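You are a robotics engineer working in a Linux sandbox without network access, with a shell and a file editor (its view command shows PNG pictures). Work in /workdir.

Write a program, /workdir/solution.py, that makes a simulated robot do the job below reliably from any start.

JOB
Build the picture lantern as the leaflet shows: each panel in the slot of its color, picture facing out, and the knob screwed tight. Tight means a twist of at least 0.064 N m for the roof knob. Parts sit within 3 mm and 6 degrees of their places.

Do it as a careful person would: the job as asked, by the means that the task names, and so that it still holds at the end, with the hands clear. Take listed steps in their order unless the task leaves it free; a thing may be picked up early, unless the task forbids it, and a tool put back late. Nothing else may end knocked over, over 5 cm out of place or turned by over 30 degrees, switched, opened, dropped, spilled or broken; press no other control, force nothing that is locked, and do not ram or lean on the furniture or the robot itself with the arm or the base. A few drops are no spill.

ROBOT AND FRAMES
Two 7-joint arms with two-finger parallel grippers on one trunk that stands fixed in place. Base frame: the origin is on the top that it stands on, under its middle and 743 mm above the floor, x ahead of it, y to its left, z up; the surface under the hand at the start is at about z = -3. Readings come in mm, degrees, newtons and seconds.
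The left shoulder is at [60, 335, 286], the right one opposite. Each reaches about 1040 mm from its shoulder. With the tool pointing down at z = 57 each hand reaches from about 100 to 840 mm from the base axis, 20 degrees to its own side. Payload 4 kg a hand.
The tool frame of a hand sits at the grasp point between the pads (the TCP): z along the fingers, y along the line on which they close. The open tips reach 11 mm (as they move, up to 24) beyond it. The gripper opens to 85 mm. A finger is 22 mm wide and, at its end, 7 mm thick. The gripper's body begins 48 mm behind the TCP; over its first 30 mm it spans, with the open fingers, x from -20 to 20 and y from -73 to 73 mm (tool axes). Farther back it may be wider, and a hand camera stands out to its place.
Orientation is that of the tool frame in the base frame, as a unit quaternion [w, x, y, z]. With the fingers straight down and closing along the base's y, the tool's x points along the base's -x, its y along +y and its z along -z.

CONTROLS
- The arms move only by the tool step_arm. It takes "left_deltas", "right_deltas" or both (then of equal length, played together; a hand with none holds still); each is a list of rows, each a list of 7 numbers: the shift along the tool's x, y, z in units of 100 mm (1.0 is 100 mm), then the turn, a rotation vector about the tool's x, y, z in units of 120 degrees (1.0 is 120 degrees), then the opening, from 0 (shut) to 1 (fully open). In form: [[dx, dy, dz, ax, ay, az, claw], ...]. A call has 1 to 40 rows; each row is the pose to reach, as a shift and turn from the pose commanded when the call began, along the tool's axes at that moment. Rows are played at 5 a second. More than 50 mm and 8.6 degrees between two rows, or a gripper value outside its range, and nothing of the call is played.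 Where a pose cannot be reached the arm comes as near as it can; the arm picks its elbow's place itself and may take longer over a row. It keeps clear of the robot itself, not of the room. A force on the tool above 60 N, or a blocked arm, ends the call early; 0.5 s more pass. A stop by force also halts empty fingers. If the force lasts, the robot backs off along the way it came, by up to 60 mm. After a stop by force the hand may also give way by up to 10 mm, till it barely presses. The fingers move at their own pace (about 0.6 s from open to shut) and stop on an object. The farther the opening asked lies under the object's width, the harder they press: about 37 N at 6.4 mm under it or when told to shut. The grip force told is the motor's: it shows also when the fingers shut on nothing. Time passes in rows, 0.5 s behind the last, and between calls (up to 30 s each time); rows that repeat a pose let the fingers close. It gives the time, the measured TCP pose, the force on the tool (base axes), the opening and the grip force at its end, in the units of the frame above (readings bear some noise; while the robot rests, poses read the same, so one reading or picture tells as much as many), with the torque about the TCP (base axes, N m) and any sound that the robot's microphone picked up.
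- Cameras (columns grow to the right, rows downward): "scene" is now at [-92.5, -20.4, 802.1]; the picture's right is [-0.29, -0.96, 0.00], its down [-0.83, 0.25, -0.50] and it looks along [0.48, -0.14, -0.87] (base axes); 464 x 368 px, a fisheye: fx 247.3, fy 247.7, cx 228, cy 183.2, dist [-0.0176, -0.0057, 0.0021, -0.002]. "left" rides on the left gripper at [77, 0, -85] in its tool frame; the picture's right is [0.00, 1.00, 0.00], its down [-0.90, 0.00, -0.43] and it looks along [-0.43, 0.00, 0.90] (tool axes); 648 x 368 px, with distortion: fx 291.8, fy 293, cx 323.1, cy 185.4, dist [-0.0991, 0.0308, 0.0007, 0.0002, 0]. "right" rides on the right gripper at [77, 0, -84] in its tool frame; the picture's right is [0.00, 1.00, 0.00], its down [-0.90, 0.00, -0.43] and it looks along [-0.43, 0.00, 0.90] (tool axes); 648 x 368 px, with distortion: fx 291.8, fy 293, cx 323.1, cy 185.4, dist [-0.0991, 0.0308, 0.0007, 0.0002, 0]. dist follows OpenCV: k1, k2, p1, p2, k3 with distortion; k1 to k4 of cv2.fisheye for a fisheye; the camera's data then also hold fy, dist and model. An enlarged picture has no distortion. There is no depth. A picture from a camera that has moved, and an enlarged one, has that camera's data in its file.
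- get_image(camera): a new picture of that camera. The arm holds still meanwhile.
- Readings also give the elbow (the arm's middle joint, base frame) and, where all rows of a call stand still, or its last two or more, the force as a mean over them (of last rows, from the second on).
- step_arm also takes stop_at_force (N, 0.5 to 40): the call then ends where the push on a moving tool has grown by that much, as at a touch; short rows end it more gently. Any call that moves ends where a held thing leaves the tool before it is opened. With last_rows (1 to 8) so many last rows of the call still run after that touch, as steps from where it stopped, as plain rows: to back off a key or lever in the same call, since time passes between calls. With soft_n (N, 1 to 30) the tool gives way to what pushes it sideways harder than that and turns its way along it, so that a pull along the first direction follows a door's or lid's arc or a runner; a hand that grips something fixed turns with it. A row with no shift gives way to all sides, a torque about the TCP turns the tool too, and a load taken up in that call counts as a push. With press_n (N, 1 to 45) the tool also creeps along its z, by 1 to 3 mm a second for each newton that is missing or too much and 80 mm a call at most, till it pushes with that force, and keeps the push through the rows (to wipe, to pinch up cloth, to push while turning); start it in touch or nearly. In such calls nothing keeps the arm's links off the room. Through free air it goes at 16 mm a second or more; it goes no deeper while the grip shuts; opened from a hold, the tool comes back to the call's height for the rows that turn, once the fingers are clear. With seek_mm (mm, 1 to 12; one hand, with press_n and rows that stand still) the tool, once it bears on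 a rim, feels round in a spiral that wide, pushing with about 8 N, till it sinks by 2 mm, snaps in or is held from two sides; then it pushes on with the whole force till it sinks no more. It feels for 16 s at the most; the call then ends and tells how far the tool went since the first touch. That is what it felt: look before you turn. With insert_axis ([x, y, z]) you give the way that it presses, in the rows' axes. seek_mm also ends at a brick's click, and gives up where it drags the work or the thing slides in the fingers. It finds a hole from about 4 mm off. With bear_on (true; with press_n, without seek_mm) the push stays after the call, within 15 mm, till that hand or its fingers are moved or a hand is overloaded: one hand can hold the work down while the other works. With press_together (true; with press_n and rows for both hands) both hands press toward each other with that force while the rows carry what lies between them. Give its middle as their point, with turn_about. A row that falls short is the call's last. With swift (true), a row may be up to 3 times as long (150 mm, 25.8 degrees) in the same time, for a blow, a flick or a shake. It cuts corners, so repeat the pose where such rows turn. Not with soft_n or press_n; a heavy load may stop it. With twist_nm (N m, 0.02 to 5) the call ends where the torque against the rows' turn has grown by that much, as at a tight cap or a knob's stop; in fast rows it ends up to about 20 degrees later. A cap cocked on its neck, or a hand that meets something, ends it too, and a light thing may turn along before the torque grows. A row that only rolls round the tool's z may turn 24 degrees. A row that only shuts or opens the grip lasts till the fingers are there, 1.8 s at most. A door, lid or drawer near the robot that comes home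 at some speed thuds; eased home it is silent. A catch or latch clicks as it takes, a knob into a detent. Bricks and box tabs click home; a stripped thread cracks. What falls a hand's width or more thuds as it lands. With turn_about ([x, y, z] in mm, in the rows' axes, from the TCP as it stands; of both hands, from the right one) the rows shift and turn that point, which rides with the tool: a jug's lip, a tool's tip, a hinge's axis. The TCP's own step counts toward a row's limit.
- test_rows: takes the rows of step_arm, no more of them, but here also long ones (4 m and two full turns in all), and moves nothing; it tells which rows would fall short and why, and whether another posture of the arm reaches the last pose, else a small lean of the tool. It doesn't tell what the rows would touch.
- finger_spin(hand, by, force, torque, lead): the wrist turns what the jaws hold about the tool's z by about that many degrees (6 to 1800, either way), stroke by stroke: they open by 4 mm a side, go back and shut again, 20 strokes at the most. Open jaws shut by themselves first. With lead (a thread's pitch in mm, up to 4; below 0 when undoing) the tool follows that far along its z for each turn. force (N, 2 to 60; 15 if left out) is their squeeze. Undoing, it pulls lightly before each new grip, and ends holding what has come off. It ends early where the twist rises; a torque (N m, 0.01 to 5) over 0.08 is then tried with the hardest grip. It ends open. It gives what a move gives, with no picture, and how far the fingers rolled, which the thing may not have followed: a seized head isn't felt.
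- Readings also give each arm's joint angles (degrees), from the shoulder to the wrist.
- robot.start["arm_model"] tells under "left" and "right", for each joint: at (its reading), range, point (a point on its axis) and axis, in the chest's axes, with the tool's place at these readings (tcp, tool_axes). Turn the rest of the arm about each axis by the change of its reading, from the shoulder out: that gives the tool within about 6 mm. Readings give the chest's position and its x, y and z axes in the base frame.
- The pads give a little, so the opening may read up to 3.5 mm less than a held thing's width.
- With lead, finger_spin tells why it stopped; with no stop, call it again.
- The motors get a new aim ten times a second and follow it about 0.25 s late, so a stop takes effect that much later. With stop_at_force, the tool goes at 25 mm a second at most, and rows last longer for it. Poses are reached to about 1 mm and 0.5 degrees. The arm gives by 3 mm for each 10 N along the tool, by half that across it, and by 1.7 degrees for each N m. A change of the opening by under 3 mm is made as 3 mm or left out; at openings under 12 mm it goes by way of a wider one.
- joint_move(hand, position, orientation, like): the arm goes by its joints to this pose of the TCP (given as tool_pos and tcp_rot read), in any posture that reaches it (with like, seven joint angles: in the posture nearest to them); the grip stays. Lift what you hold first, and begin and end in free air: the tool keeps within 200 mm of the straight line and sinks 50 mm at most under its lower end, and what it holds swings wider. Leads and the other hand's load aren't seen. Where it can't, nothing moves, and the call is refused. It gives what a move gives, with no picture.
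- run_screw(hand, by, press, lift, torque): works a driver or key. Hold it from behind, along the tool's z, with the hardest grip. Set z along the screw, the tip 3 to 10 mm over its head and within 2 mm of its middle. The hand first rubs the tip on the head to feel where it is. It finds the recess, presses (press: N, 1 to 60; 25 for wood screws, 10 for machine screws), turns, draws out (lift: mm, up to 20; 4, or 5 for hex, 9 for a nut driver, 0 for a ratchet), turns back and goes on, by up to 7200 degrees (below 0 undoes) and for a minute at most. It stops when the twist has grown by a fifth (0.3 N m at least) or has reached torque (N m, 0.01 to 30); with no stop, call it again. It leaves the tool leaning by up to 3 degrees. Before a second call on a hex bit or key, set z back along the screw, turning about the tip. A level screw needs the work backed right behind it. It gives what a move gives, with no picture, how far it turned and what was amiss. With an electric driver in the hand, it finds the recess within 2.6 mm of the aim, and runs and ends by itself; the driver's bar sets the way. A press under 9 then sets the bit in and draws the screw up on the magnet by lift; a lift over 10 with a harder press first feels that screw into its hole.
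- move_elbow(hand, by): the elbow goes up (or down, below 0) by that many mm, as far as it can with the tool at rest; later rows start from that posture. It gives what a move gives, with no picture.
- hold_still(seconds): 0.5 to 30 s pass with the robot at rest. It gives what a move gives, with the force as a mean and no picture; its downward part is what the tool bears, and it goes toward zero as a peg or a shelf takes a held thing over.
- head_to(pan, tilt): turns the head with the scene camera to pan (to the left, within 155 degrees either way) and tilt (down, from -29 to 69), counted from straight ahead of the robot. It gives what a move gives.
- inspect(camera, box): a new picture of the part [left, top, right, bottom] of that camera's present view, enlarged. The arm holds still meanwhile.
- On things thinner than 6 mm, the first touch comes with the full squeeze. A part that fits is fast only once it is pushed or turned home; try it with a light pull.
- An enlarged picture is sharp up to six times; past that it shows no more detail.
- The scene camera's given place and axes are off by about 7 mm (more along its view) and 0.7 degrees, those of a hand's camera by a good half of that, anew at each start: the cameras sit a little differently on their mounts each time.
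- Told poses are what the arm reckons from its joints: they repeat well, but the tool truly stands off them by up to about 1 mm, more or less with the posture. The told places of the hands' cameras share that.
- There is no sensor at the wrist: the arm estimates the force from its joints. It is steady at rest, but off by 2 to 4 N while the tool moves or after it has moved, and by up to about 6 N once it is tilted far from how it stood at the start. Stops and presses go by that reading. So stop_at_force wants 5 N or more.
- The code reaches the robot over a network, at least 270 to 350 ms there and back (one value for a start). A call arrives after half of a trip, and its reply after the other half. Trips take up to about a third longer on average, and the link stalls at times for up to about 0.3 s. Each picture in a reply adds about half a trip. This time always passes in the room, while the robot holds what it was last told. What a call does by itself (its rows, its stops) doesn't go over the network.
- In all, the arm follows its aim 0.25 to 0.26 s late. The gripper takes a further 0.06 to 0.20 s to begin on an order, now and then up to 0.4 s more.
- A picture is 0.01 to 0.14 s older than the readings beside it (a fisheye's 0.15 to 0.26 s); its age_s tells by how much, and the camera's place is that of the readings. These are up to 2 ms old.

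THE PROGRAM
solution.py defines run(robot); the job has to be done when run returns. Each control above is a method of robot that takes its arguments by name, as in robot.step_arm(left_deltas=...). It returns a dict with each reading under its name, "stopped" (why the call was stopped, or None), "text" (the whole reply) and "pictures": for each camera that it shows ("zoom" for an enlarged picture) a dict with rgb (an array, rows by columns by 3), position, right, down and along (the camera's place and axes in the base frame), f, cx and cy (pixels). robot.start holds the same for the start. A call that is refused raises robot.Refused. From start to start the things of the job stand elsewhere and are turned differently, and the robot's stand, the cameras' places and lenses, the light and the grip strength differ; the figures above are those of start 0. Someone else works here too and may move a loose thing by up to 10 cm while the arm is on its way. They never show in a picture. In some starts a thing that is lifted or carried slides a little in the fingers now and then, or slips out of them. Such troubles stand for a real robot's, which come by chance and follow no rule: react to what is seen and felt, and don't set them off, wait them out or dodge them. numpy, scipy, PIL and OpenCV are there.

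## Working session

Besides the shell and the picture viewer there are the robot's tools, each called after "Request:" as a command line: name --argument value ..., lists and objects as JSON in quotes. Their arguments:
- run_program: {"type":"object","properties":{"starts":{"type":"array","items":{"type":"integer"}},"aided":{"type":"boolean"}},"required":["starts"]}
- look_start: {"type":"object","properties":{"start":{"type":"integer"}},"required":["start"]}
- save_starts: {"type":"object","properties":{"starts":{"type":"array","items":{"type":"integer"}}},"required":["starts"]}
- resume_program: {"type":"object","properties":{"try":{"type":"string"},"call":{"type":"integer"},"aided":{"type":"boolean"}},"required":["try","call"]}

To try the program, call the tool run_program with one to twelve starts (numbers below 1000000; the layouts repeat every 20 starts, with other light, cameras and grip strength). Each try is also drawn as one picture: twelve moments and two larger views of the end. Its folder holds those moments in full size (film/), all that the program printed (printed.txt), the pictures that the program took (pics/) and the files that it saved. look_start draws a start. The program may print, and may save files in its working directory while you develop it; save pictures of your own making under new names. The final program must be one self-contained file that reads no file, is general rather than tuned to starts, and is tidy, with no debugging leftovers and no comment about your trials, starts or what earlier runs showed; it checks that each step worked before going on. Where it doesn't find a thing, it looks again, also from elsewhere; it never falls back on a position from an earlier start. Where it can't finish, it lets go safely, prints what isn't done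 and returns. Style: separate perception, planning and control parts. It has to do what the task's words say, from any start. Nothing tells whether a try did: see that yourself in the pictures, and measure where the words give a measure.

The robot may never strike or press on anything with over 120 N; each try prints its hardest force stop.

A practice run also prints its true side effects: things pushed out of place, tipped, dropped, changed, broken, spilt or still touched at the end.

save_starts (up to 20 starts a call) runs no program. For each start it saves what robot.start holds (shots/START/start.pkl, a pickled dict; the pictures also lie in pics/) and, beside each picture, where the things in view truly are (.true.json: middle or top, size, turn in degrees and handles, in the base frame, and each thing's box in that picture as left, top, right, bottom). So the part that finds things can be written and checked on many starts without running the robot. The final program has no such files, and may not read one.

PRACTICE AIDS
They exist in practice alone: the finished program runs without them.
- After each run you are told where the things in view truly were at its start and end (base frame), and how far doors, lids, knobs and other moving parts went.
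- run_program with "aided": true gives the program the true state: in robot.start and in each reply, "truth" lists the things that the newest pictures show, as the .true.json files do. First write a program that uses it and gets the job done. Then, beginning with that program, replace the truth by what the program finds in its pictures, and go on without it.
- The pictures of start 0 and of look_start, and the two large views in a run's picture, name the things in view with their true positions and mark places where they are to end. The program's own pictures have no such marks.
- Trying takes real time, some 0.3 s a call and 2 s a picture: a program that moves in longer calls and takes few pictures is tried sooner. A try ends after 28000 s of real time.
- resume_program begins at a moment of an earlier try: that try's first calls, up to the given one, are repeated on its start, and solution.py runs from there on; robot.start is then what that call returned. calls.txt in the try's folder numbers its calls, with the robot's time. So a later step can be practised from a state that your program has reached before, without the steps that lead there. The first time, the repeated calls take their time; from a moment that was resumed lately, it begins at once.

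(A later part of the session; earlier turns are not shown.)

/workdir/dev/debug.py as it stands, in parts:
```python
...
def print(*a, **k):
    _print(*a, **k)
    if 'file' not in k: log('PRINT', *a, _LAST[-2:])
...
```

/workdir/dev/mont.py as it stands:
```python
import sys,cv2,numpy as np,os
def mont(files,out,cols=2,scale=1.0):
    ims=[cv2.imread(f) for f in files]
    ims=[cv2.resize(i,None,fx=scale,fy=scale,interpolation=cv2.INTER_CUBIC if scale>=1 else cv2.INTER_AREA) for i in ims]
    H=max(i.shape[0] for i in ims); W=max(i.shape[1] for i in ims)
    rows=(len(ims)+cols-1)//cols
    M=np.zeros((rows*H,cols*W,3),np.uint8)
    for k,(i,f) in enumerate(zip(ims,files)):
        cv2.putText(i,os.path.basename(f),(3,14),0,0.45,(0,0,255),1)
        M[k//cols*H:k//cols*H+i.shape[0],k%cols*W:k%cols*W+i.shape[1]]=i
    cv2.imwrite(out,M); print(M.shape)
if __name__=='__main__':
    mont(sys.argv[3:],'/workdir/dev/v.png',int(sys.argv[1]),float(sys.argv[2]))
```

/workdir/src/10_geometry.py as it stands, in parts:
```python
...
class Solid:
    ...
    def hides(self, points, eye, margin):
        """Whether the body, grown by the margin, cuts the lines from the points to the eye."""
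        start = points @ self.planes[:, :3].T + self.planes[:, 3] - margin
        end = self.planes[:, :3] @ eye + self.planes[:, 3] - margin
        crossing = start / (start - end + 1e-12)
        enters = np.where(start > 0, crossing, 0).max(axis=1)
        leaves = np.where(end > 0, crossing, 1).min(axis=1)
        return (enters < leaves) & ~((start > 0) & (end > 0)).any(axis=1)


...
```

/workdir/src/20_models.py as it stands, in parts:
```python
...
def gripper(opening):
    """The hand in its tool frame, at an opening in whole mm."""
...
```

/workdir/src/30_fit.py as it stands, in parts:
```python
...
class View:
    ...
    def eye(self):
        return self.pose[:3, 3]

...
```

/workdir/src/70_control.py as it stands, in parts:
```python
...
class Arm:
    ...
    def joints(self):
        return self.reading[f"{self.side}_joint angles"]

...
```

```bash
cd /workdir; cat src/60_reach.py src/65_grasp.py src/70_control.py
```

```text
# ======================================================================================
# Planning: reach, routes and viewpoints
# ======================================================================================

def lean(tool):
    """The tool's angle from pointing straight down."""
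    return angle(tool[:3, 2], -UP)


class ArmModel:
    """Closed-form kinematics of an arm that keeps its elbow up."""

    def __init__(self, start, side):
        model = start["arm_model"][side]
        joints = np.array(model["point"])
        self.mirror = HANDS[side]
        self.shoulder = joints[1] + start["chest position"]
        self.upper, self.fore = norm(joints[3] - joints[1]), norm(joints[5] - joints[3])
        self.hand = norm(model["tcp"] - joints[5])
        self.parked = shift(*self.shoulder + [300, 115 * self.mirror, 45]) @ turn(z=180) @ DOWN

    def wrist(self, tool):
        """The wrist's place, from the shoulder."""
        return tool[:3, 3] - self.hand * tool[:3, 2] - self.shoulder

    def posture(self, tool):
        """The seven joint angles."""
        wrist = self.wrist(tool)
        span = np.clip(norm(wrist), self.upper - self.fore + 1, self.upper + self.fore - 1)
        bend = np.degrees(np.arccos((span**2 - self.upper**2 - self.fore**2) / (2 * self.upper * self.fore)))
        rise = np.degrees(np.arccos((span**2 + self.upper**2 - self.fore**2) / (2 * self.upper * span)))
        bearing, pitch = heading(wrist), angle(wrist, UP) - rise
        hand = turn(y=-pitch - bend) @ turn(z=-bearing) @ tool
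        swivel = wrap(2 * heading(hand[:3, 2])) / 2
        flex = angle(hand[:3, 2], UP) * np.sign(hand[0, 2])
        roll = heading(-(turn(y=-flex) @ turn(z=-swivel) @ hand)[:3, 0])
        return np.array([-self.mirror * bearing, pitch, 0, bend, self.mirror * swivel, flex, self.mirror * roll])

    def strain(self, tool):
        """A cost that grows towards the joints' limits and is infinite out of reach."""
        bearing, _, _, bend, swivel, flex, roll = self.posture(tool)
        twist = wrap(swivel + roll)
        roll = twist - swivel * min(1, abs(flex) / 30)
        room = np.array([(143.5 - bend) / 6, (bend - 18) / 25, (112 - abs(flex)) / 20, (120 - abs(bearing)) / 20,
                         (165 - max(abs(roll), abs(twist))) / 50])
        return np.inf if room.min() < 0 else (np.maximum(0, 1 - room) ** 2).sum() + 0.2 * (twist / 180) ** 2

    def awkwardness(self, point):
        """How badly a point suits this arm for work from above."""
        away = point - self.shoulder
        return min(self.strain(shift(*point) @ turn(z=heading(away) + 180) @ DOWN), 3) + norm(away) / 200

    def arc(self, start, end, bulge, last_joint):
        """Poses from start to end; the wrist swings round the shoulder and rolls the way that it is free to."""
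        def describe(tool, near=0.0):
            wrist, slant = self.wrist(tool), swing(-UP, tool[:3, 2])
            roll = near + wrap(heading((slant.T @ tool)[:3, 0]) - heading(wrist) - near)
            return [norm(wrist[:2]), heading(wrist), tool[2, 3], roll, *turn_vector(slant)]

        def poses(count):
            states = np.linspace(describe(start, -self.mirror * last_joint), describe(end), count)
            states[:, 0] += bulge * np.sin(np.linspace(0, np.pi, count))
            for radius, bearing, height, roll, *slant in states:
                tool = turn(*slant) @ turn(z=bearing + roll + 180) @ DOWN
                x, y, _ = self.shoulder + radius * turn(z=bearing)[:3, 0] + self.hand * tool[:3, 2]
                yield shift(x, y, height) @ tool

        steps = np.array([gap(a, b) for a, b in itertools.pairwise(poses(9))])
        return list(poses(int(8 * (steps / [38, 7.5]).max()) + 2))


def plan_route(model, start, last_joint, end, moving, bodies, floor):
    """Up, across at the lowest clear height above the floor, and down. moving: bodies in the tool's frame."""
    lowest = max(start[2, 3], end[2, 3], floor)
    detours = sorted(itertools.product(range(0, 200, 20), (0, -70, 70, -150, 150)), key=lambda d: d[0] + abs(d[1]))
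    for margin, (rise, bulge) in itertools.product((16, 4), detours):
        path = model.arc(*(placed(tool, np.r_[tool[:2, 3], lowest + rise]) for tool in (start, end)), bulge, last_joint)
        if all(np.isfinite(model.strain(tool)) for tool in path[len(path) // 3:-1]) and all(
                clearance(shape, tool @ pose, bodies, margin) >= margin for tool in path[1:] for shape, pose in moving):
            return path + [end]
    raise Trouble("the hand has no clear way")


def plan_viewpoint(model, mount, points, screens, bodies, azimuth, elevation, distance):
    """A clear tool pose whose camera sees the points from about that side, or None."""
    options = []
    for offset in range(-180, 180, 15):
        camera = shift(*points.mean(axis=0)) @ turn(z=azimuth + offset - 90) @ turn(x=90 + elevation) @ shift(z=-distance)
        tool = camera @ inv(mount)
        hidden = 1 - unhidden(points, camera[:3, 3], screens).mean()
        options.append((model.strain(tool) + (offset / 70) ** 2 + 6 * hidden, tool))
    for cost, tool in sorted(options, key=lambda option: option[0]):
        if np.isfinite(cost) and clearance(gripper(85), tool, bodies) > 22:
            return tool
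    return None


# ======================================================================================
# Planning: grips, places and ways into the seats
# ======================================================================================

STANDOFF = 55.0


@dataclass
class Grip:
    tool: np.ndarray  # the tool's pose in the part's frame
    width: float
    opening: float  # on the way there
    cost: float


@dataclass
class Transfer:
    side: str
    grip: Grip
    place: Place
    final: bool  # whether the place is the part's seat


def pinches(point, spin, pitch, width, cost):
    """Grips that have a point of the part 4 mm inside the finger tips, with a wide and a narrow opening."""
    tool = shift(*point) @ turn(z=spin) @ turn(y=pitch) @ DOWN @ shift(z=4 - finger_reach(width))
    return [Grip(tool, width, min(width + room, 85), cost + extra) for room, extra in ((22, 0), (8, 0.4))]


def grips_of(part):
    """All the ways to hold a part."""
    pitches, grips = range(-120, 121, 15), []
    if part.shape is PANEL:
        for spin, pitch in itertools.product((90, -90), range(-90, 91, 15)):
            point = apply(shift(z=44) @ turn(z=spin) @ turn(y=pitch), [0, 0, 18])
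            grips += pinches(point, spin, pitch, 4, abs(pitch) / 30)
        for spin, pitch, depth, z in itertools.product((0, 180), pitches, (1.2, 5, 9), (62, 45, 28)):
            if abs(pitch) >= 30:
                sine, cosine = np.abs(turn(y=pitch)[[0, 2], 2])
                x = (11 * cosine + 4 * sine - depth) * np.sign(pitch) * (-1 if spin else 1)
                grips += pinches((x, 0, z), spin, pitch, 66, 3 - depth / 9 + (62 - z) / 100)
    elif part.shape is ROOF:
        for spin, pitch in itertools.product(range(0, 360, 90), range(-45, 46, 15)):
            grips += pinches((0, 0, 36 + abs(pitch) / 15), spin, pitch, 25.4, abs(pitch) / 40)
    else:
        low, high, width = (12, 14, 36) if part.shape is LIGHT else (7, 9.5, 25.5)
        level = heading(part.pose[2, :3])
        for spin, pitch in itertools.product(level + np.arange(0, 360, 15), pitches):
            z = np.interp(abs(pitch), [0, 20, 50, 90], [low, high, high, low])
            grips += pinches((0, 0, z), spin, pitch, width, abs(pitch) / 60)
    return grips


def seats_of(part):
    """The part's seat in all the turns that are right."""
    step = 360 if part.shape is PANEL else 90 if part.folds else 15
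    return [(0.0, part.seat.turned(spin)) for spin in range(0, 360, step)]


def free_spots(part, bench, count=3):
    """Places on the board, in the base's frame, that have the most room round them."""
    spots = np.array(list(itertools.product((-20, 10, 40), (-200, -160, -120, 120, 160, 200), [0.0])))
    room = np.min([shape.distance(apply(inv(pose) @ bench.board, spots + 8 * UP)) for shape, pose in bench.standing(part)], axis=0)
    chosen = []
    for spot in spots[np.argsort(-room)]:
        if all(norm(spot - other) > 65 for other in chosen):
            chosen.append(spot)
    return [bench.board_turn @ shift(*spot) for spot in chosen[:count]]


def rests_of(part, bench, tilts):
    """Places on the bare board where the part, turned up to one of the (tilt, cost), can be let go."""
    upright = placed(swing(part.pose[:3, 2], UP) @ part.pose, np.zeros(3))
    axis, places = unit(np.cross(UP, part.pose[:3, 2])), []
    for degrees, cost in tilts:
        pose = turn(*axis * degrees) @ upright
        if part.shape is PANEL:
            pose = turn(y=-90 * np.sign(part.pose[2, 0]))
        pose = pose @ shift(*-part.shape.middle)
        pose = shift(z=2 - apply(pose, part.shape.corners)[:, 2].min()) @ pose
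        for spot, spin in itertools.product(free_spots(part, bench), range(0, 360, 30)):
            place = Place(bench.base, spot @ turn(z=spin) @ pose)
            if clearance(part.shape, place.pose, bench.standing(part)) > 15:
                places.append((cost, place))
    return places


def stages_of(part, bench):
    """Lists of (cost, place) where a part can be set down to get a better grip on it, the most useful first."""
    if part.shape is PANEL:
        racks = [rack for rack in bench.racks() if clearance(PANEL, rack.pose, bench.standing(part, rack)) > 5]
        yield [(0.0, Place(rack, side, 10)) for rack in racks for side in SIDES[::2]]
        yield [(angle(place.pose[:3, 2], [1, 0, 0]) / 30, place) for _, place in rests_of(part, bench, [(90, 0)])]
    elif part.shape is ROOF:
        yield rests_of(part, bench, [(0, 0)])
    else:
        yield rests_of(part, bench, [(0, 0), (12, 0.4), (24, 2)])
        yield rests_of(part, bench, [(90, 0)])


def reach_cost(model, tool):
    if lean(tool) > 62:
        return np.inf
    return model.strain(tool) + model.strain(tool @ shift(z=-STANDOFF)) + (lean(tool) / 50) ** 4 + lean(tool) / 100


def crowding_cost(tool, width, opening, part, bench):
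    """A cost that grows as the hand, there and on its way there, comes near anything but the part."""
    hand, bodies = gripper(round(opening)), bench.obstacles(part)
    deepest = tool @ shift(z=finger_reach(width) - finger_reach(opening))
    room = clearance(hand, deepest, bodies, 8)
    if room < -0.5:
        return np.inf
    standoff = tool @ shift(z=-STANDOFF)
    way = [tool @ shift(z=-STANDOFF / 2), standoff, shift(z=50) @ standoff, shift(z=100) @ standoff]
    beside = min(clearance(hand, pose, bench.standing(part), 15) for pose in [deepest, *way])
    if beside < -0.5:
        return np.inf
    trespass = 12 - min(clearance(hand, pose, bench.verge, 12) for pose in (tool, standoff))
    return max(0, 1 - room) + (1 - beside / 15) ** 2 + trespass / 6


def cheapest(options, further_cost, count=1):
    """The best of the (cost, option) pairs once a further cost, dear to work out and never negative, is added."""
    best = []
    for cost, option in sorted(options, key=lambda pair: pair[0]):
        if not np.isfinite(cost) or (len(best) == count and cost >= best[-1][0]):
            break
        total = cost + further_cost(option)
        if np.isfinite(total):
            best = sorted(best + [(total, option)], key=lambda pair: pair[0])[:count]
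    return best


def plan_transfer(part, bench, models, preferred):
    """Hand, grip and place that bring a part to its seat, or else to where it can be gripped better."""
    def pick_cost(pick):
        return crowding_cost(part.pose @ pick[1].tool, pick[1].width, pick[1].opening, part, bench)

    def suits_seat(grip):
        """The knob is screwed about the tool's axis, and a panel's edges must stay free."""
        return lean(grip.tool) < (1 if part.shape is KNOB else 50) and grip.width < 60

    picks = [(grip.cost + reach_cost(model, part.pose @ grip.tool) + 0.3 * (side != preferred), (side, grip))
             for grip in grips_of(part) for side, model in models.items()]
    for stage, places in enumerate(itertools.chain([seats_of(part)], stages_of(part, bench))):
        plans = []
        kinds = {}
        for cost, (side, grip) in picks:
            if stage or suits_seat(grip):
                kinds.setdefault((side, grip.width, *grip.tool[2, :3].round(2)), []).append((cost, (side, grip)))
        for cost, (side, grip) in itertools.chain(*(cheapest(kind, pick_cost, 2) for kind in kinds.values())):
            options = [(cost + extra + reach_cost(models[side], place.pose @ grip.tool), place) for extra, place in places]
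            for total, place in cheapest(options, lambda place: crowding_cost(
                    place.pose @ grip.tool, grip.width, grip.width + 10, part, bench)):
                plans.append((total, Transfer(side, grip, place, stage == 0)))
        if plans:
            return min(plans, key=lambda plan: plan[0])[1]
    raise Trouble(f"no hand can get at the {part.name}")


def way_in(part, place):
    """The part's poses from just over the rim down into its place, wiggling where it enters."""
    rim = place.pose @ shift(z=place.depth)
    wiggle = [shift(*ring(0.5, z, 5)[k % 5]) for k, z in enumerate(np.arange(0.5, -2.5, -0.15))]
    return [rim @ pose for pose in (shift(z=3), *wiggle, shift(z=-3), shift(z=-place.depth - 0.5))]


# ======================================================================================
# Control
# ======================================================================================

class Trouble(Exception):
    """A step did not work."""


class Arm:
    """Moves one hand and keeps its latest reading."""

    def __init__(self, robot, side):
        self.robot, self.side, self.reading = robot, side, robot.start
        self.model = ArmModel(robot.start, side)
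        self.camera = Camera(robot, side, robot.start["pictures"][side], lambda: self.tool)
        self.opening = 85.0

    @property
    def tool(self):
        pose = shift(*self.reading[f"{self.side}_tool_pos"])
        pose[:3, :3] = Rotation.from_quat(np.roll(self.reading[f"{self.side}_tcp_rot"], -1)).as_matrix()
        return pose

    @property
    def width(self):
        return self.reading[f"{self.side}_gripper_width"]

    @property
    def joints(self):
        return self.reading[f"{self.side}_joint angles"]

    @property
    def body(self):
        return gripper(round(self.width)), self.tool

    def follow(self, poses, pace=45.0, **options):
        """Goes through the poses, at most pace mm a row. Returns why it stopped early, or None."""
        path = [self.tool]
        for start, end in itertools.pairwise([self.tool, *poses]):
            step = step_between(start, end)
            count = int(max(norm(step[:3]) / pace, norm(step[3:]) / 8)) + 1
            path += [start @ nudge(step * (k + 1) / count) for k in range(count)]
        for first in range(0, len(path) - 1, 40):
            steps = np.array([step_between(path[first], pose) for pose in path[first + 1:first + 41]])
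            rows = np.c_[steps[:, :3] / 100, steps[:, 3:] / 120, np.full(len(steps), self.opening / 85)]
            self.reading = self.robot.step_arm(**{f"{self.side}_deltas": rows.tolist()}, **options)
            if self.reading["stopped"]:
                return self.reading["stopped"]
        return None

    def move(self, poses, **options):
        """Goes through the poses in free air and checks that it got there."""
        stopped = self.follow(poses, **options)
        if stopped:
            raise Trouble(f"the {self.side} hand was stopped: {stopped}")
        if max(gap(self.tool, poses[-1])) > 2:
            self.follow(poses[-1:], **options)
        if max(gap(self.tool, poses[-1])) > 4:
            raise Trouble(f"the {self.side} hand fell short")

    def travel(self, target, bodies, floor, load=()):
        """Goes over the bodies to the target; load holds what is carried, in the tool's frame."""
        moving = [(gripper(round(max(self.width, self.opening))), np.eye(4)), *load]
        self.move(plan_route(self.model, self.tool, self.joints[-1], target, moving, bodies, floor))

    def set_opening(self, opening):
        self.opening = float(np.clip(opening, 0, 85))
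        self.follow([self.tool] * 2)
```

```bash
cd /workdir; cat src/80_job.py dev/debug.py dev/dv.py dev/mk.sh
```

```text
# ======================================================================================
# The job
# ======================================================================================

class Lookout:
    """Finds and measures things, moving the cameras as needed."""

    def __init__(self, robot, arms, bench):
        self.arms, self.bench = arms, bench
        robot.head_to(pan=0, tilt=66)
        self.head = Camera(robot, "scene", robot.get_image(camera="scene")["pictures"]["scene"])

    @property
    def level(self):
        """The height of the board's top."""
        return 0.0 if self.bench.base.pose is None else self.bench.base.pose[2, 3]

    def other(self, arm):
        return next(other for other in self.arms.values() if other is not arm)

    def surroundings(self, arm, *without):
        known = self.bench.base.pose is not None
        return [self.other(arm).body] + (self.bench.obstacles(*without) + self.bench.verge if known else self.bench.standing())

    def send(self, arm, tool):
        arm.travel(tool, self.surroundings(arm), self.level + 180)

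    def park(self, *arms):
        for arm in arms or self.arms.values():
            if max(gap(arm.tool, arm.model.parked)) > 10:
                self.send(arm, arm.model.parked)

    def aim(self, arm, points, azimuth, elevation, distance, *subjects):
        """Brings a hand's camera to bear on the points; returns whether there was room for that."""
        tool = plan_viewpoint(arm.model, arm.camera.mount, points, self.bench.standing(*subjects), self.surroundings(arm),
                              azimuth, elevation, distance)
        if tool is not None:
            arm.opening = 85.0
            self.send(arm, tool)
        return tool is not None

    def overviews(self):
        """Views of the table with the points to search round: from the head, and then from the hands."""
        grid = np.array(list(itertools.product((50, 220, 390), (85, 255, 425), [self.level + 15])))
        yield [(self.head.look(np.array([230, 230 * side, self.level]), 270), grid * [1, side, 1]) for side in (1, -1)], self.head
        for x, y in itertools.product((250, 80, 400, -60), (-170, 170, -440, 440)):
            arm, centre = self.arms["left" if y > 0 else "right"], np.array([x, y, self.level + 15])
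            self.park(self.other(arm))
            if self.aim(arm, centre + ring(80, 0, 8), heading(centre - arm.model.shoulder), 65, 420):
                yield [(arm.camera.look(centre, 190), centre + ring(115, 0, 4))], arm.camera

    def candidates(self, part, most_tilt=180):
        """Sightings of a part, each with its view: where it was last seen, then anywhere on the table."""
        def closer_look(camera, point):
            view = camera.look(point, part.shape.radius + 30)
            if view is not None:
                sighting = recognise(part, view, point, others, most_tilt)
                if sighting.merit > 0.42:
                    yield sighting, view

        others = self.bench.standing(part)
        if part.pose is not None:
            yield from (pair for pair in closer_look(self.head, part.middle) if pair[0].merit > 0.55)
        for views, camera in self.overviews():
            matches = [match for view, points in views for point in points for match in search(part, view, point, 95, most_tilt)]
            spots = []
            for _, pose in sorted(matches, key=lambda match: -match[0] * self.likelihood(part, match[1])):
                middle = apply(pose, part.shape.middle)
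                if all(norm(middle - spot) > part.shape.radius + 10 for spot in spots):
                    spots.append(middle)
            found = [pair for spot in spots[:4] for pair in closer_look(camera, spot)]
            yield from sorted(found, key=lambda pair: -pair[0].merit * self.likelihood(part, pair[0].pose))

    def likelihood(self, part, pose):
        """Lower for a pose in which the part would share its room with something else."""
        if part is self.bench.base:
            return 1.0
        middle = apply(pose, [part.shape.middle])
        bodies = self.bench.standing(part) + self.bench.verge
        return 0.7 if any(shape.distance(apply(inv(place), middle))[0] < 0 for shape, place in bodies) else 1.0

    def find_base(self):
        """Finds the base and the board, and learns from them how the cameras really sit."""
        bench, base = self.bench, self.bench.base
        sighting, _ = next(self.candidates(base, most_tilt=15), (None, None))
        if sighting is None:
            raise Trouble("the base was not found")
        base.pose = levelled(sighting.pose)
        self.park()
        view = self.head.look(base.middle, 300)
        fits = [(fit_edges(FIXTURES, base.pose @ side, [view], [(STAND, np.eye(4))], 8, (5, 5, 10, 1, 1, 1)), side) for side in SIDES]
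        board, bench.board_turn = max(fits, key=lambda pair: pair[0].support)
        for arm in self.arms.values():
            pairs = []
            for aside, elevation in ((-90, 88), (-80, 42), (0, 65), (80, 42), (90, 88)):
                azimuth = heading(base.middle - arm.model.shoulder) + aside * arm.model.mirror
                if self.aim(arm, apply(base.pose, ring(45, BASE_TOP, 8)), azimuth, elevation, 280, base):
                    hand_view = arm.camera.look(base.middle, 80)
                    sighting = recognise(base, hand_view, base.middle, [], most_tilt=15)
                    if sighting.edges > 0.7:
                        pairs.append((hand_view.told, sighting.pose))
            if len(pairs) < 3:
                raise Trouble(f"the {arm.side} camera did not see the base well")
            arm.camera.correction, base.pose = calibrate(pairs)
            self.park(arm)
        self.head.correction = inv(view.told) @ bench.board @ inv(board.pose) @ view.told

    def take_stock(self, parts):
        """Notes from the head where the base and the loose parts are now."""
        bench, base = self.bench, self.bench.base
        self.park()
        view = self.head.look(base.middle, 100)
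        sighting = best_fit(base, [base.pose], [view], bench.standing(base), doubt=(8, 8, 0.01, 0.01, 0.01, 4))
        if sighting.edges > 0.6:
            base.pose = levelled(sighting.pose)
        for part in parts:
            if part.shape is PANEL and (part.pose is None or tilt(part.pose) < 10):
                self.look_in_racks(part)
            if part.pose is None:
                sighting, _ = next(self.candidates(part), (None, None))
                part.pose = sighting and sighting.pose
                self.park()

    def look_in_racks(self, panel):
        views = [self.head.look(apply(self.bench.board, [120, y, 40]), 100) for y in (-160, 160)]
        starts = [rack.pose @ shift(z=5) @ turn(y=lean) @ shift(z=-5) for rack in self.bench.racks() for lean in (-6, 0, 4)]
        sighting = best_fit(panel, starts, views, self.bench.standing(panel), doubt=(2, 2, 1, 1, 6, 1))
        panel.pose = sighting.pose if sighting.merit > 0.55 and sighting.paint > 0.6 else None

    def examine(self, part):
        """Measures a loose part from two sides; returns the arm that looked."""
        for rough, first_view in self.candidates(part):
            part.pose = rough.pose
            middle, others = part.middle, self.bench.standing(part)
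            arm = min(self.arms.values(), key=lambda arm: arm.model.awkwardness(middle))
            self.park(self.other(arm))
            views, starts = [], [rough.pose]
            for aside in (50, -50):
                azimuth = heading(middle - arm.model.shoulder) + aside * arm.model.mirror
                if self.aim(arm, middle + ring(10, 0, 6), azimuth, 48, 320, part):
                    views.append(arm.camera.look(middle, part.shape.radius + 25))
                    starts.append(recognise(part, views[-1], middle, others).pose)
            views += [first_view] * (len(views) < 2)
            sighting = best_fit(part, starts, views, others, slack=0.2, retries=20)
            if sighting.merit > 0.42:
                flipped = part.shape is PANEL and picture_side(sighting.pose, views + [first_view], others) < 0
                part.pose = sighting.pose @ turn(z=180 * flipped)
                return arm
            self.park()
        part.pose = None
        raise Trouble(f"the {part.name} was not found")

    def confirm(self, arm, part):
        """A last look from the hand that is about to take the part."""
        view = arm.camera.look(part.middle, part.shape.radius + 10)
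        if view is not None:
            others = self.bench.standing(part) + [arm.body]
            sighting = best_fit(part, [part.pose], [view], others, doubt=(1, 1, 1, 0.5, 0.5, 0.5), retries=4)
            if sighting.edges < 0.45:
                raise Trouble(f"the {part.name} has moved")
            part.pose = sighting.pose

    def measure(self, part, holder):
        """Fits a part and its holder in the same views, so that the errors of the cameras' places cancel."""
        corners = np.vstack([apply(thing.pose, thing.shape.corners) for thing in (part, holder)])
        centre = (corners.min(axis=0) + corners.max(axis=0)) / 2
        cameras = [self.head] + [arm.camera for arm in self.arms.values() if norm(arm.camera.pose[:3, 3] - centre) < 480]
        views = [view for camera in cameras if (view := camera.look(centre, 0.9 * norm(corners - centre, axis=1).max()))]
        hands = [arm.body for arm in self.arms.values()]
        others = self.bench.standing(holder) + hands
        sighting = best_fit(holder, [holder.pose], views, others, doubt=(6, 6, 1, 0.05, 0.05, 3), slack=0.4, retries=4)
        if sighting.edges < 0.5:
            raise Trouble(f"the {holder.name} is not where it was")
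        holder.pose = levelled(sighting.pose)
        for view in views:
            fit = fit_edges(holder.shape, holder.pose, [view], others, 2, (1, 1, 1, 0.1, 0.1, 0.2))
            if fit.support > 0.55:
                view.pose = holder.pose @ inv(fit.pose) @ view.pose
        sighting = best_fit(part, [part.pose], views, self.bench.standing(part) + hands, retries=16)
        if sighting.edges < 0.45:
            raise Trouble(f"the {part.name} is not where it should be")
        part.pose = sighting.pose


def misfit(part, place):
    """How far a part's foot is beside and above its place, and by how much the part is turned from it."""
    step = step_between(place.pose, part.pose)
    return norm(step[:2]), step[2], norm(step[3:]) if part.folds else angle(part.pose[:3, 2], place.pose[:3, 2])


class Builder:
    def __init__(self, robot):
        self.robot, self.bench = robot, Bench()
        self.arms = {side: Arm(robot, side) for side in HANDS}
        self.lookout = Lookout(robot, self.arms, self.bench)
        self.pending = list(self.bench.parts)

    def build(self):
        self.lookout.park()
        self.lookout.find_base()
        while self.pending:
            self.install(self.pending[0])
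            self.pending.pop(0)

    def install(self, part):
        for _ in range(8):
            try:
                self.lookout.take_stock(self.pending)
                if self.transfer(part):
                    return
            except Trouble as trouble:
                print(f"Trying again: {trouble}.")
                self.let_go()
        raise Trouble(f"the {part.name} could not be fitted")

    def transfer(self, part):
        """Takes a part to its seat or to a place on the way there; returns whether it is seated."""
        looker = self.lookout.examine(part)
        plan = plan_transfer(part, self.bench, {side: arm.model for side, arm in self.arms.items()}, looker.side)
        arm, place = self.arms[plan.side], plan.place
        self.lookout.park(self.lookout.other(arm))
        self.pick(arm, part, plan.grip)
        self.carry(arm, part, place)
        if place.depth:
            self.insert(arm, part, place)
        else:
            self.guide(arm, part, [shift(z=-3) @ place.pose], pace=4, stop_at_force=6)
        if plan.final and part is self.bench.knob:
            self.tighten(arm)
        self.release(arm)
        if plan.final:
            self.lookout.measure(part, place.holder)
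            beside, above, turned = misfit(part, place)
            if beside > 2 or abs(above) > 2 or turned > 4:
                raise Trouble(f"the {part.name} does not sit right")
        return plan.final

    def pick(self, arm, part, grip):
        arm.opening = grip.opening
        self.lookout.send(arm, part.pose @ grip.tool @ shift(z=-STANDOFF))
        self.lookout.confirm(arm, part)
        tool = part.pose @ grip.tool
        arm.follow([tool], pace=5, stop_at_force=8)
        if gap(arm.tool, tool)[0] > 3:
            raise Trouble(f"the {arm.side} hand met something on its way to the {part.name}")
        arm.set_opening(grip.width - 10)
        if not grip.width - 4 < arm.width < grip.width + 3 or arm.width < 1:
            raise Trouble(f"the {arm.side} hand did not get hold of the {part.name}")
        part.pose = arm.tool @ inv(grip.tool)
        way = part.pose[:3, 2] if tilt(part.pose) < 10 else UP
        self.guide(arm, part, [shift(*22 * way) @ part.pose], pace=8)

    def guide(self, arm, part, poses, **options):
        """Leads the held part through the poses."""
        hold, width = inv(part.pose) @ arm.tool, arm.width
        stopped = arm.follow([pose @ hold for pose in poses], **options)
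        part.pose = arm.tool @ inv(hold)
        if arm.width < width - max(1.5, 0.1 * width) or "left the tool" in str(stopped):
            raise Trouble(f"the {part.name} slipped out of the fingers")
        return stopped

    def carry(self, arm, part, place):
        hold = inv(part.pose) @ arm.tool
        outside = shift(10) if part.shape is PANEL and place.holder is self.bench.base and place.depth else np.eye(4)
        over = shift(z=place.depth + 16) @ place.pose @ outside
        arm.travel(over @ hold, self.lookout.surroundings(arm, part), self.lookout.level, [(part.shape, inv(hold))])
        part.pose = arm.tool @ inv(hold)

    def insert(self, arm, part, place):
        """Lines the held part up with its place under the eyes of all cameras, and eases it in."""
        watcher = self.lookout.other(arm)
        points = apply(place.pose, ring(12, place.depth + 10, 6))
        self.lookout.aim(watcher, points, 55 * watcher.model.mirror, 38, 380, part)
        for _ in range(4):
            for _ in range(4):
                self.lookout.measure(part, place.holder)
                if not part.folds:
                    part.pose = part.pose @ turn(z=step_between(part.pose, place.pose)[5])
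                start, *way = way_in(part, place)
                if max(gap(part.pose, start)) < 1.0:
                    break
                self.guide(arm, part, [start], pace=5, stop_at_force=8)
            self.guide(arm, part, way, pace=2, stop_at_force=6)
            self.lookout.measure(part, place.holder)
            if misfit(part, place)[1] < (place.depth if part is self.bench.knob else 1.5):
                return
            self.guide(arm, part, [shift(z=place.depth + 4 - misfit(part, place)[1]) @ part.pose], pace=4)
        raise Trouble(f"the {part.name} did not go in")

    def tighten(self, arm):
        pass

    def release(self, arm):
        arm.set_opening(arm.width + 11)
        arm.follow([arm.tool @ shift(z=-STANDOFF)], pace=12)

    def let_go(self):
        for arm in self.arms.values():
            if arm.opening < 85:
                if arm.width > arm.opening + 1:
                    arm.follow([placed(arm.tool, np.r_[arm.tool[:2, 3], self.lookout.level])], pace=5, stop_at_force=6)
                self.release(arm)


def run(robot):
    builder = Builder(robot)
    try:
        builder.build()
    except Trouble as trouble:
        print(f"Stopped: {trouble}. Not done: {', '.join(part.name for part in builder.pending)}.")
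    builder.lookout.park()


# ---- development logging ----
import time, pickle, traceback
np.set_printoptions(precision=2, suppress=True, linewidth=200, legacy='1.25')
_LOG = open('log.txt', 'w'); _N = [0]; _T = [0.0]; _TRUTH = {}; _B = [None]
_NAMES = {'base': 'lantern base', 'tea light': 'battery tea light', 'roof': 'lantern roof', 'knob': 'roof knob', 'green panel': 'tulip panel', 'yellow panel': 'sun panel', 'orange panel': 'leaf panel', 'blue panel': 'snowflake panel'}
def log(*a): print(f'[{_N[0]} {_T[0]:.0f}s]', *a, file=_LOG, flush=True)
def _ps(p): return 'None' if p is None else f"{p[:3,3].round(1)} yaw {heading(p[:3,0]):.1f} tilt {tilt(p):.1f}"
def _tr(part):
    t = _TRUTH.get(_NAMES.get(part.name))
    return '' if t is None or part.pose is None else f"| vs truth {(part.middle - t['centre']).round(1)} tilt {t['tilt']}"
class _Spy:
    def __init__(s, r): s.r = r; s.start = r.start; s.Refused = r.Refused
    def __getattr__(s, n):
        def f(**k):
            _N[0] += 1
            o = getattr(s.r, n)(**k)
            _T[0] = o.get('time_s', _T[0])
            for t in o.get('truth', []): _TRUTH[t['name']] = t
            if o.get('stopped'): log('   STOP', n, o['stopped'])
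            for line in o['text'].split('\n'):
                if 'sound' in line or 'heard' in line: log('   SOUND', line)
            if n in ('finger_spin', 'joint_move', 'move_elbow'): log('  ', n, k, [l for l in o['text'].split('\n') if not l.startswith(('left_', 'right_', 'chest', 'head', 'time'))])
            return o
        return f
def _wrap(owner, name, after=None, before=None):
    g = globals(); f = getattr(owner, name) if owner else g[name]
    def w(*a, **k):
        if before: before(*a, **k)
        r = f(*a, **k)
        if after: after(r, *a, **k)
        return r
    setattr(owner, name, w) if owner else g.__setitem__(name, w)
_LAST = []
_wrap(None, 'best_fit', lambda r, part, *a, **k: _LAST.append(f'{r.edges:.2f}/{r.paint:.2f}'))
_wrap(None, 'recognise', lambda r, part, *a, **k: part.name != 'base' and log('  recognise', part.name, _ps(r.pose), _LAST[-1]))
_wrap(None, 'picture_side', lambda r, *a: log('  picture_side', round(r, 3)))
_wrap(None, 'calibrate', lambda r, s, *a: log('calibrate', len(s), step_between(np.eye(4), r[0]), _ps(r[1])))
_wrap(None, 'plan_transfer', lambda r, part, *a: log('plan', r.side, 'final', r.final, 'w', r.grip.width, r.grip.opening, 'pitch', round(lean(r.grip.tool)), 'leans', round(lean(part.pose @ r.grip.tool)), round(lean(r.place.pose @ r.grip.tool)), 'to', r.place.holder.name, _ps(r.place.pose)))
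_wrap(Lookout, 'find_base', lambda r, s: log('head', step_between(np.eye(4), s.head.correction), 'turn', heading(s.bench.board_turn[:3, 0]), _tr(s.bench.base)))
_wrap(Lookout, 'examine', lambda r, s, p: log('examine', p.name, _ps(p.pose), _LAST[-1], _tr(p)))
_wrap(Lookout, 'confirm', lambda r, s, a, p: log('confirm', _ps(p.pose), _LAST[-1], _tr(p)))
def _rel(p, h):
    if p.seat and h is p.seat.holder:
        q = inv(p.seat.pose) @ p.pose; return np.r_[q[:3, 3], turn_vector(swing(UP, q[:3, 2]))[:2], wrap(heading(q[:3, 0]) * p.folds) / max(p.folds, 1)]
    return step_between(h.pose, p.pose)
_wrap(Lookout, 'measure', lambda r, s, p, h, *a, **k: log('  measure', p.name, _rel(p, h), _LAST[-2:], h.name, _ps(h.pose)))
def _force(a): return f"F {np.array(a.reading[a.side + '_force'])} w {a.width}"
_wrap(Builder, 'guide', lambda r, s, a, p, poses, **k: log('  guide', len(poses), 'short', step_between(poses[-1], p.pose), _force(a)))
_wrap(Arm, 'travel', lambda r, a, t, *x, **k: log('  travel', a.side, t[:3, 3].round(), 'lean', round(lean(t)), np.round(a.joints).astype(int)))
def _save(tag):
    b = _B[0]
    pickle.dump(dict(poses={p.name: p.pose for p in [b.bench.base] + b.bench.parts}, corr={c.name: c.correction for c in [b.lookout.head] + [a.camera for a in b.arms.values()]},
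                     pending=[p.name for p in b.pending], openings={h: a.opening for h, a in b.arms.items()}, start=b.robot.start, head=b.lookout.head.lens), open(f'state_{_N[0]}_{tag}.pkl', 'wb'))
_wrap(Builder, 'transfer', before=lambda s, p: (_B.__setitem__(0, s), log('=== transfer', p.name), _save(p.name.split()[0])))
_print = print
def print(*a, **k):
    _print(*a, **k)
    if 'file' not in k: log('PRINT', *a, _LAST[-2:])
_run = run
def run(robot):
    t0 = time.time()
    try: _run(_Spy(robot))
    finally: log('real time', round(time.time() - t0), 'cpu', round(time.process_time()))
import glob,json,os,pickle,sys,time
for _f in sorted(glob.glob('/workdir/src/*.py')): exec(compile(open(_f).read(),_f,'exec'))
np.set_printoptions(precision=2,suppress=True,linewidth=200)
def loadview(f,corr=np.eye(4)):
    p=json.load(open(f.replace('.png','.json'))); p['rgb']=cv2.imread(f)[:,:,::-1]; return View(p,corr)
def draw(view,items,others=(),z=2,gain=1.0):
    im=cv2.resize(np.clip(view.rgb[:,:,::-1]*gain,0,255).astype(np.uint8),None,fx=z,fy=z,interpolation=cv2.INTER_CUBIC)
    cols=[(255,0,255),(255,255,0),(0,255,0),(0,0,255),(255,0,0),(0,255,255),(255,255,255)]
    for k,(shape,pose) in enumerate(items):
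        _,px,_=seen_edges(shape,pose,view,others,most=2000)
        for p in (px+0.5)*z-0.5: cv2.circle(im,(int(round(p[0]*16)),int(round(p[1]*16))),8,cols[k%7],-1,cv2.LINE_AA,4)
    return im
def grid(ims,cols,out='/workdir/dev/v.png'):
    H=max(i.shape[0] for i in ims); W=max(i.shape[1] for i in ims); rows=(len(ims)+cols-1)//cols
    M=np.zeros((rows*H,cols*W,3),np.uint8)
    for k,i in enumerate(ims): M[k//cols*H:k//cols*H+i.shape[0],k%cols*W:k%cols*W+i.shape[1]]=i
    cv2.imwrite(out,M)
def label(im,t):
    cv2.putText(im,t,(3,13),0,0.42,(0,0,0),3); cv2.putText(im,t,(3,13),0,0.42,(255,255,255),1); return im
def ps(p): return f"{p[:3,3].round(2)} yaw {heading(p[:3,0]):.2f} tilt {angle(p[:3,2],UP):.2f}"
def fk(st,side,q):
    m=st['arm_model'][side]; T=np.eye(4); pts=[]
    for i in range(7):
        p=np.array(m['point'][i]); pts.append(apply(T,p))
        T=T@shift(*p)@turn(*np.array(m['axis'][i])*(q[i]-m['at'][i]))@shift(*-p)
    return np.array(pts+[apply(T,m['tcp'])])+st['chest position']
def surveys():
    for f in sorted(glob.glob('/workdir/runs/00[89]_*/survey.pkl'),key=lambda f:int(f.split('start')[1].split('/')[0])):
        yield int(f.split('start')[1].split('/')[0]),pickle.load(open(f,'rb'))
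BN=Bench(); PARTS={'lantern base':BN.base,'battery tea light':BN.light,'lantern roof':BN.roof,'roof knob':BN.knob,'tulip panel':BN.panels[3],'sun panel':BN.panels[2],'leaf panel':BN.panels[0],'snowflake panel':BN.panels[1]}
def corrected(K,s,l):
    if l['cam']=='scene':
        t,p=K[s]['scene_fit']; return View(l['pic'],inv(t)@K[s]['left'][1]@inv(p)@t)
    return View(l['pic'],K[s][l['cam']][0])
cd /workdir; cat src/*.py "$@" > solution.py; python -m py_compile solution.py && wc -l solution.py
```

```bash
cd /workdir; sed -n 60,75p runs/010_start13/calls.txt | cut -c1-250; ls runs/010_start13/pics | sed -n 80,100p | tr '\n' ' '
```

```text
60 108.7 s inspect
61 109.4 s inspect
62 110.1 s inspect
63 110.8 s inspect
64 114.3 s step_arm
65 114.7 s inspect
66 119.2 s step_arm
67 119.5 s inspect
68 133.2 s step_arm
69 133.5 s inspect
70 135.5 s step_arm
71 137.4 s step_arm
72 141.1 s step_arm
73 141.4 s inspect
74 141.9 s inspect
75 142.5 s inspect
068_zoom.png 069_zoom.json 069_zoom.png 070_zoom.json 070_zoom.png 071_zoom.json 071_zoom.png 072_zoom.json 072_zoom.png 073_zoom.json 073_zoom.png 075_zoom.json 075_zoom.png 076_zoom.json 076_zoom.png 077_zoom.json 077_zoom.png 078_zoom.json 078_zoom.png 081_zoom.json 081_zoom.png 
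```

```bash
cd /workdir/runs/010_start13/pics; for f in 07[5-9] 08[0-9] 09[0-2]; do for g in ${f}_zoom.json; do [ -f $g ] && python -c "
import json,sys
p=json.load(open('$g')); print('$g',p['position'],p['f'])"; done; done
```

```text
075_zoom.json [-97.2, 0.0, 795.3] 1220.7
076_zoom.json [-97.2, 0.0, 795.3] 1380.3
077_zoom.json [-97.2, 0.0, 795.3] 1421.1
078_zoom.json [-97.2, 0.0, 795.3] 1365.1
081_zoom.json [486.8, 290.6, 254.5] 1204.9
083_zoom.json [331.5, 2.2, 255.4] 1192.1
086_zoom.json [362.3, 193.1, 177.3] 916.3
091_zoom.json [-97.2, 0.0, 795.3] 1461.9
092_zoom.json [-97.2, 0.0, 795.3] 1346.0
```

```bash
cd /workdir; python dev/mont.py 3 1 runs/010_start13/pics/08[136]_zoom.png; cat runs/010_start13/pics/086_zoom.json
```

```text
(372, 1944, 3)
{"position": [362.3, 193.1, 177.3], "right": [-0.2019, -0.9794, -0.0018], "down": [-0.8807, 0.1807, 0.4379], "along": [-0.4285, 0.0899, -0.8991], "f": 916.3, "cx": 327.5, "cy": 171.4, "age_s": 0.043}
```

View /workdir/dev/v.png

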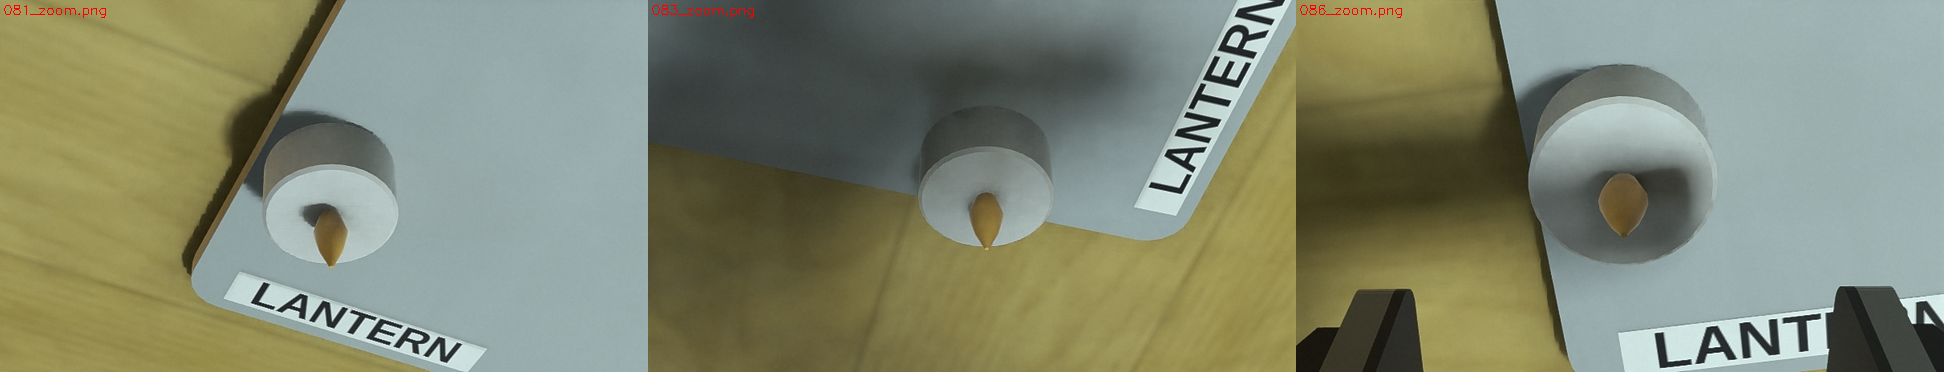

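```bash
cd /workdir; python - <<'E'
import re
def sub(f,a,b):
    s=open(f).read(); assert s.count(a)==1,(f,a,s.count(a)); open(f,'w').write(s.replace(a,b))
sub('src/10_geometry.py','''        return (enters < leaves) & ~((start > 0) & (end > 0)).any(axis=1)''','''        return (enters < leaves) & ~((start > 0) & (end > 0)).any(axis=1) & (end > 0).any()''')
sub('src/10_geometry.py','cuts the lines from the points to the eye."""','cuts the lines from the points to an eye outside it."""')
sub('src/60_reach.py','[300, 115 * self.mirror, 45]','[350, 130 * self.mirror, 20]')
sub('src/70_control.py','''        moving = [(gripper(round(max(self.width, self.opening))), np.eye(4)), *load]
''','''        moving = [(gripper(round(max(self.width, self.opening))), np.eye(4)), *load]
        if abs(self.joints[2]) > 30:
            self.reading = self.robot.move_elbow(hand=self.side, by=200)
''')
sub('dev/debug.py',"""if not l.startswith(('left_', 'right_', 'chest', 'head', 'time'))])""","""if not l.startswith(('left_', 'right_', 'chest', 'head', 'time'))], np.round(o[k['hand'] + '_joint angles']).astype(int), o[k['hand'] + '_tool_pos'])""")
E
cat > dev/ed.py <<'E'
def sub(f,a,b):
    import glob
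    f=(glob.glob(f'/workdir/src/{f}*.py') or [f'/workdir/{f}'])[0]
    s=open(f).read(); assert s.count(a)==1,(f,a,s.count(a)); open(f,'w').write(s.replace(a,b))
def between(f,a,b,new):
    "replace from the start of a up to (not including) b"
    import glob
    f=(glob.glob(f'/workdir/src/{f}*.py') or [f'/workdir/{f}'])[0]
    s=open(f).read(); assert s.count(a)==1,(f,a,s.count(a)); i=s.index(a); j=s.index(b,i+len(a)) if b else len(s); open(f,'w').write(s[:i]+new+s[j:])
E
sh dev/mk.sh dev/debug.py
```

```text
1393 solution.py
```

Request:
run_program --starts '[13]' --aided true

```text
start 13: the program ran to its end; ended at 996 s after 551 calls; force stops 0; side effects: none; picture: runs/011_start13/film.png
truly, at the start (base frame, mm): tulip panel middle [387.0, -153.0, 47.0], turned -94.0 degrees; sun panel middle [407.0, 161.0, 47.0], turned -94.0 degrees; leaf panel middle [400.0, 57.0, 47.0], turned -94.0 degrees; snowflake panel middle [380.0, -258.0, 47.0], turned -94.0 degrees; battery tea light middle [286.0, 209.0, 25.0], turned -119.0 degrees; lantern roof middle [289.0, -166.0, 33.0], turned 43.0 degrees; roof knob middle [230.0, -297.0, 19.0], turned -171.0 degrees; folded yellow t-shirt middle [442.0, -494.0, 38.0], turned -93.0 degrees; folded yellow t-shirt middle [453.0, -502.0, 17.0], turned -95.0 degrees; lantern leaflet middle [579.0, -87.0, 131.0], turned -89.0 degrees; shirts board middle [441.0, -497.0, 3.0], turned -94.0 degrees; lantern board middle [326.0, -44.0, 9.0], turned -94.0 degrees; lantern base middle [276.0, -40.0, 16.0], turned -94.0 degrees; yellow t-shirt middle [483.0, 384.0, 32.0], its own corners (two of the hem, then the upper outer ends) [[485.0, 318.0, 0.0], [484.0, 367.0, 0.0], [585.0, 411.0, 0.0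], [407.0, 335.0, 0.0]], the middle of its top edge [501.0, 461.0, 0.0], 19% lying open
truly, at the end (base frame, mm): tulip panel middle [238.0, -39.0, 51.0], turned -93.0 degrees; sun panel middle [274.0, -77.0, 51.0], turned -3.0 degrees; leaf panel middle [313.0, -43.0, 51.0], turned 87.0 degrees; snowflake panel middle [278.0, -5.0, 51.0], turned 177.0 degrees; battery tea light middle [276.0, -41.0, 38.0], turned -152.0 degrees; lantern roof middle [273.0, -53.0, 115.0], turned 90.0 degrees; roof knob middle [274.0, -48.0, 152.0], turned 161.0 degrees; folded yellow t-shirt middle [442.0, -494.0, 38.0], turned -93.0 degrees; folded yellow t-shirt middle [453.0, -502.0, 17.0], turned -95.0 degrees; yellow t-shirt middle [483.0, 384.0, 32.0], its own corners (two of the hem, then the upper outer ends) [[485.0, 318.0, 0.0], [484.0, 367.0, 0.0], [585.0, 411.0, 0.0], [407.0, 335.0, 0.0]], the middle of its top edge [501.0, 461.0, 0.0], 19% lying open; shirts board middle [441.0, -497.0, 3.0], turned -94.0 degrees
Trying again: the knob did not go in.
Trying again: the roof is not where it was.
Trying again: the roof is not where it was.
Trying again: the roof is not where it was.
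Trying again: the roof is not where it was.
Trying again: the roof is not where it was.
Trying again: the roof is not where it was.
Trying again: the roof is not where it was.
Stopped: the knob could not be fitted. Not done: knob.
```

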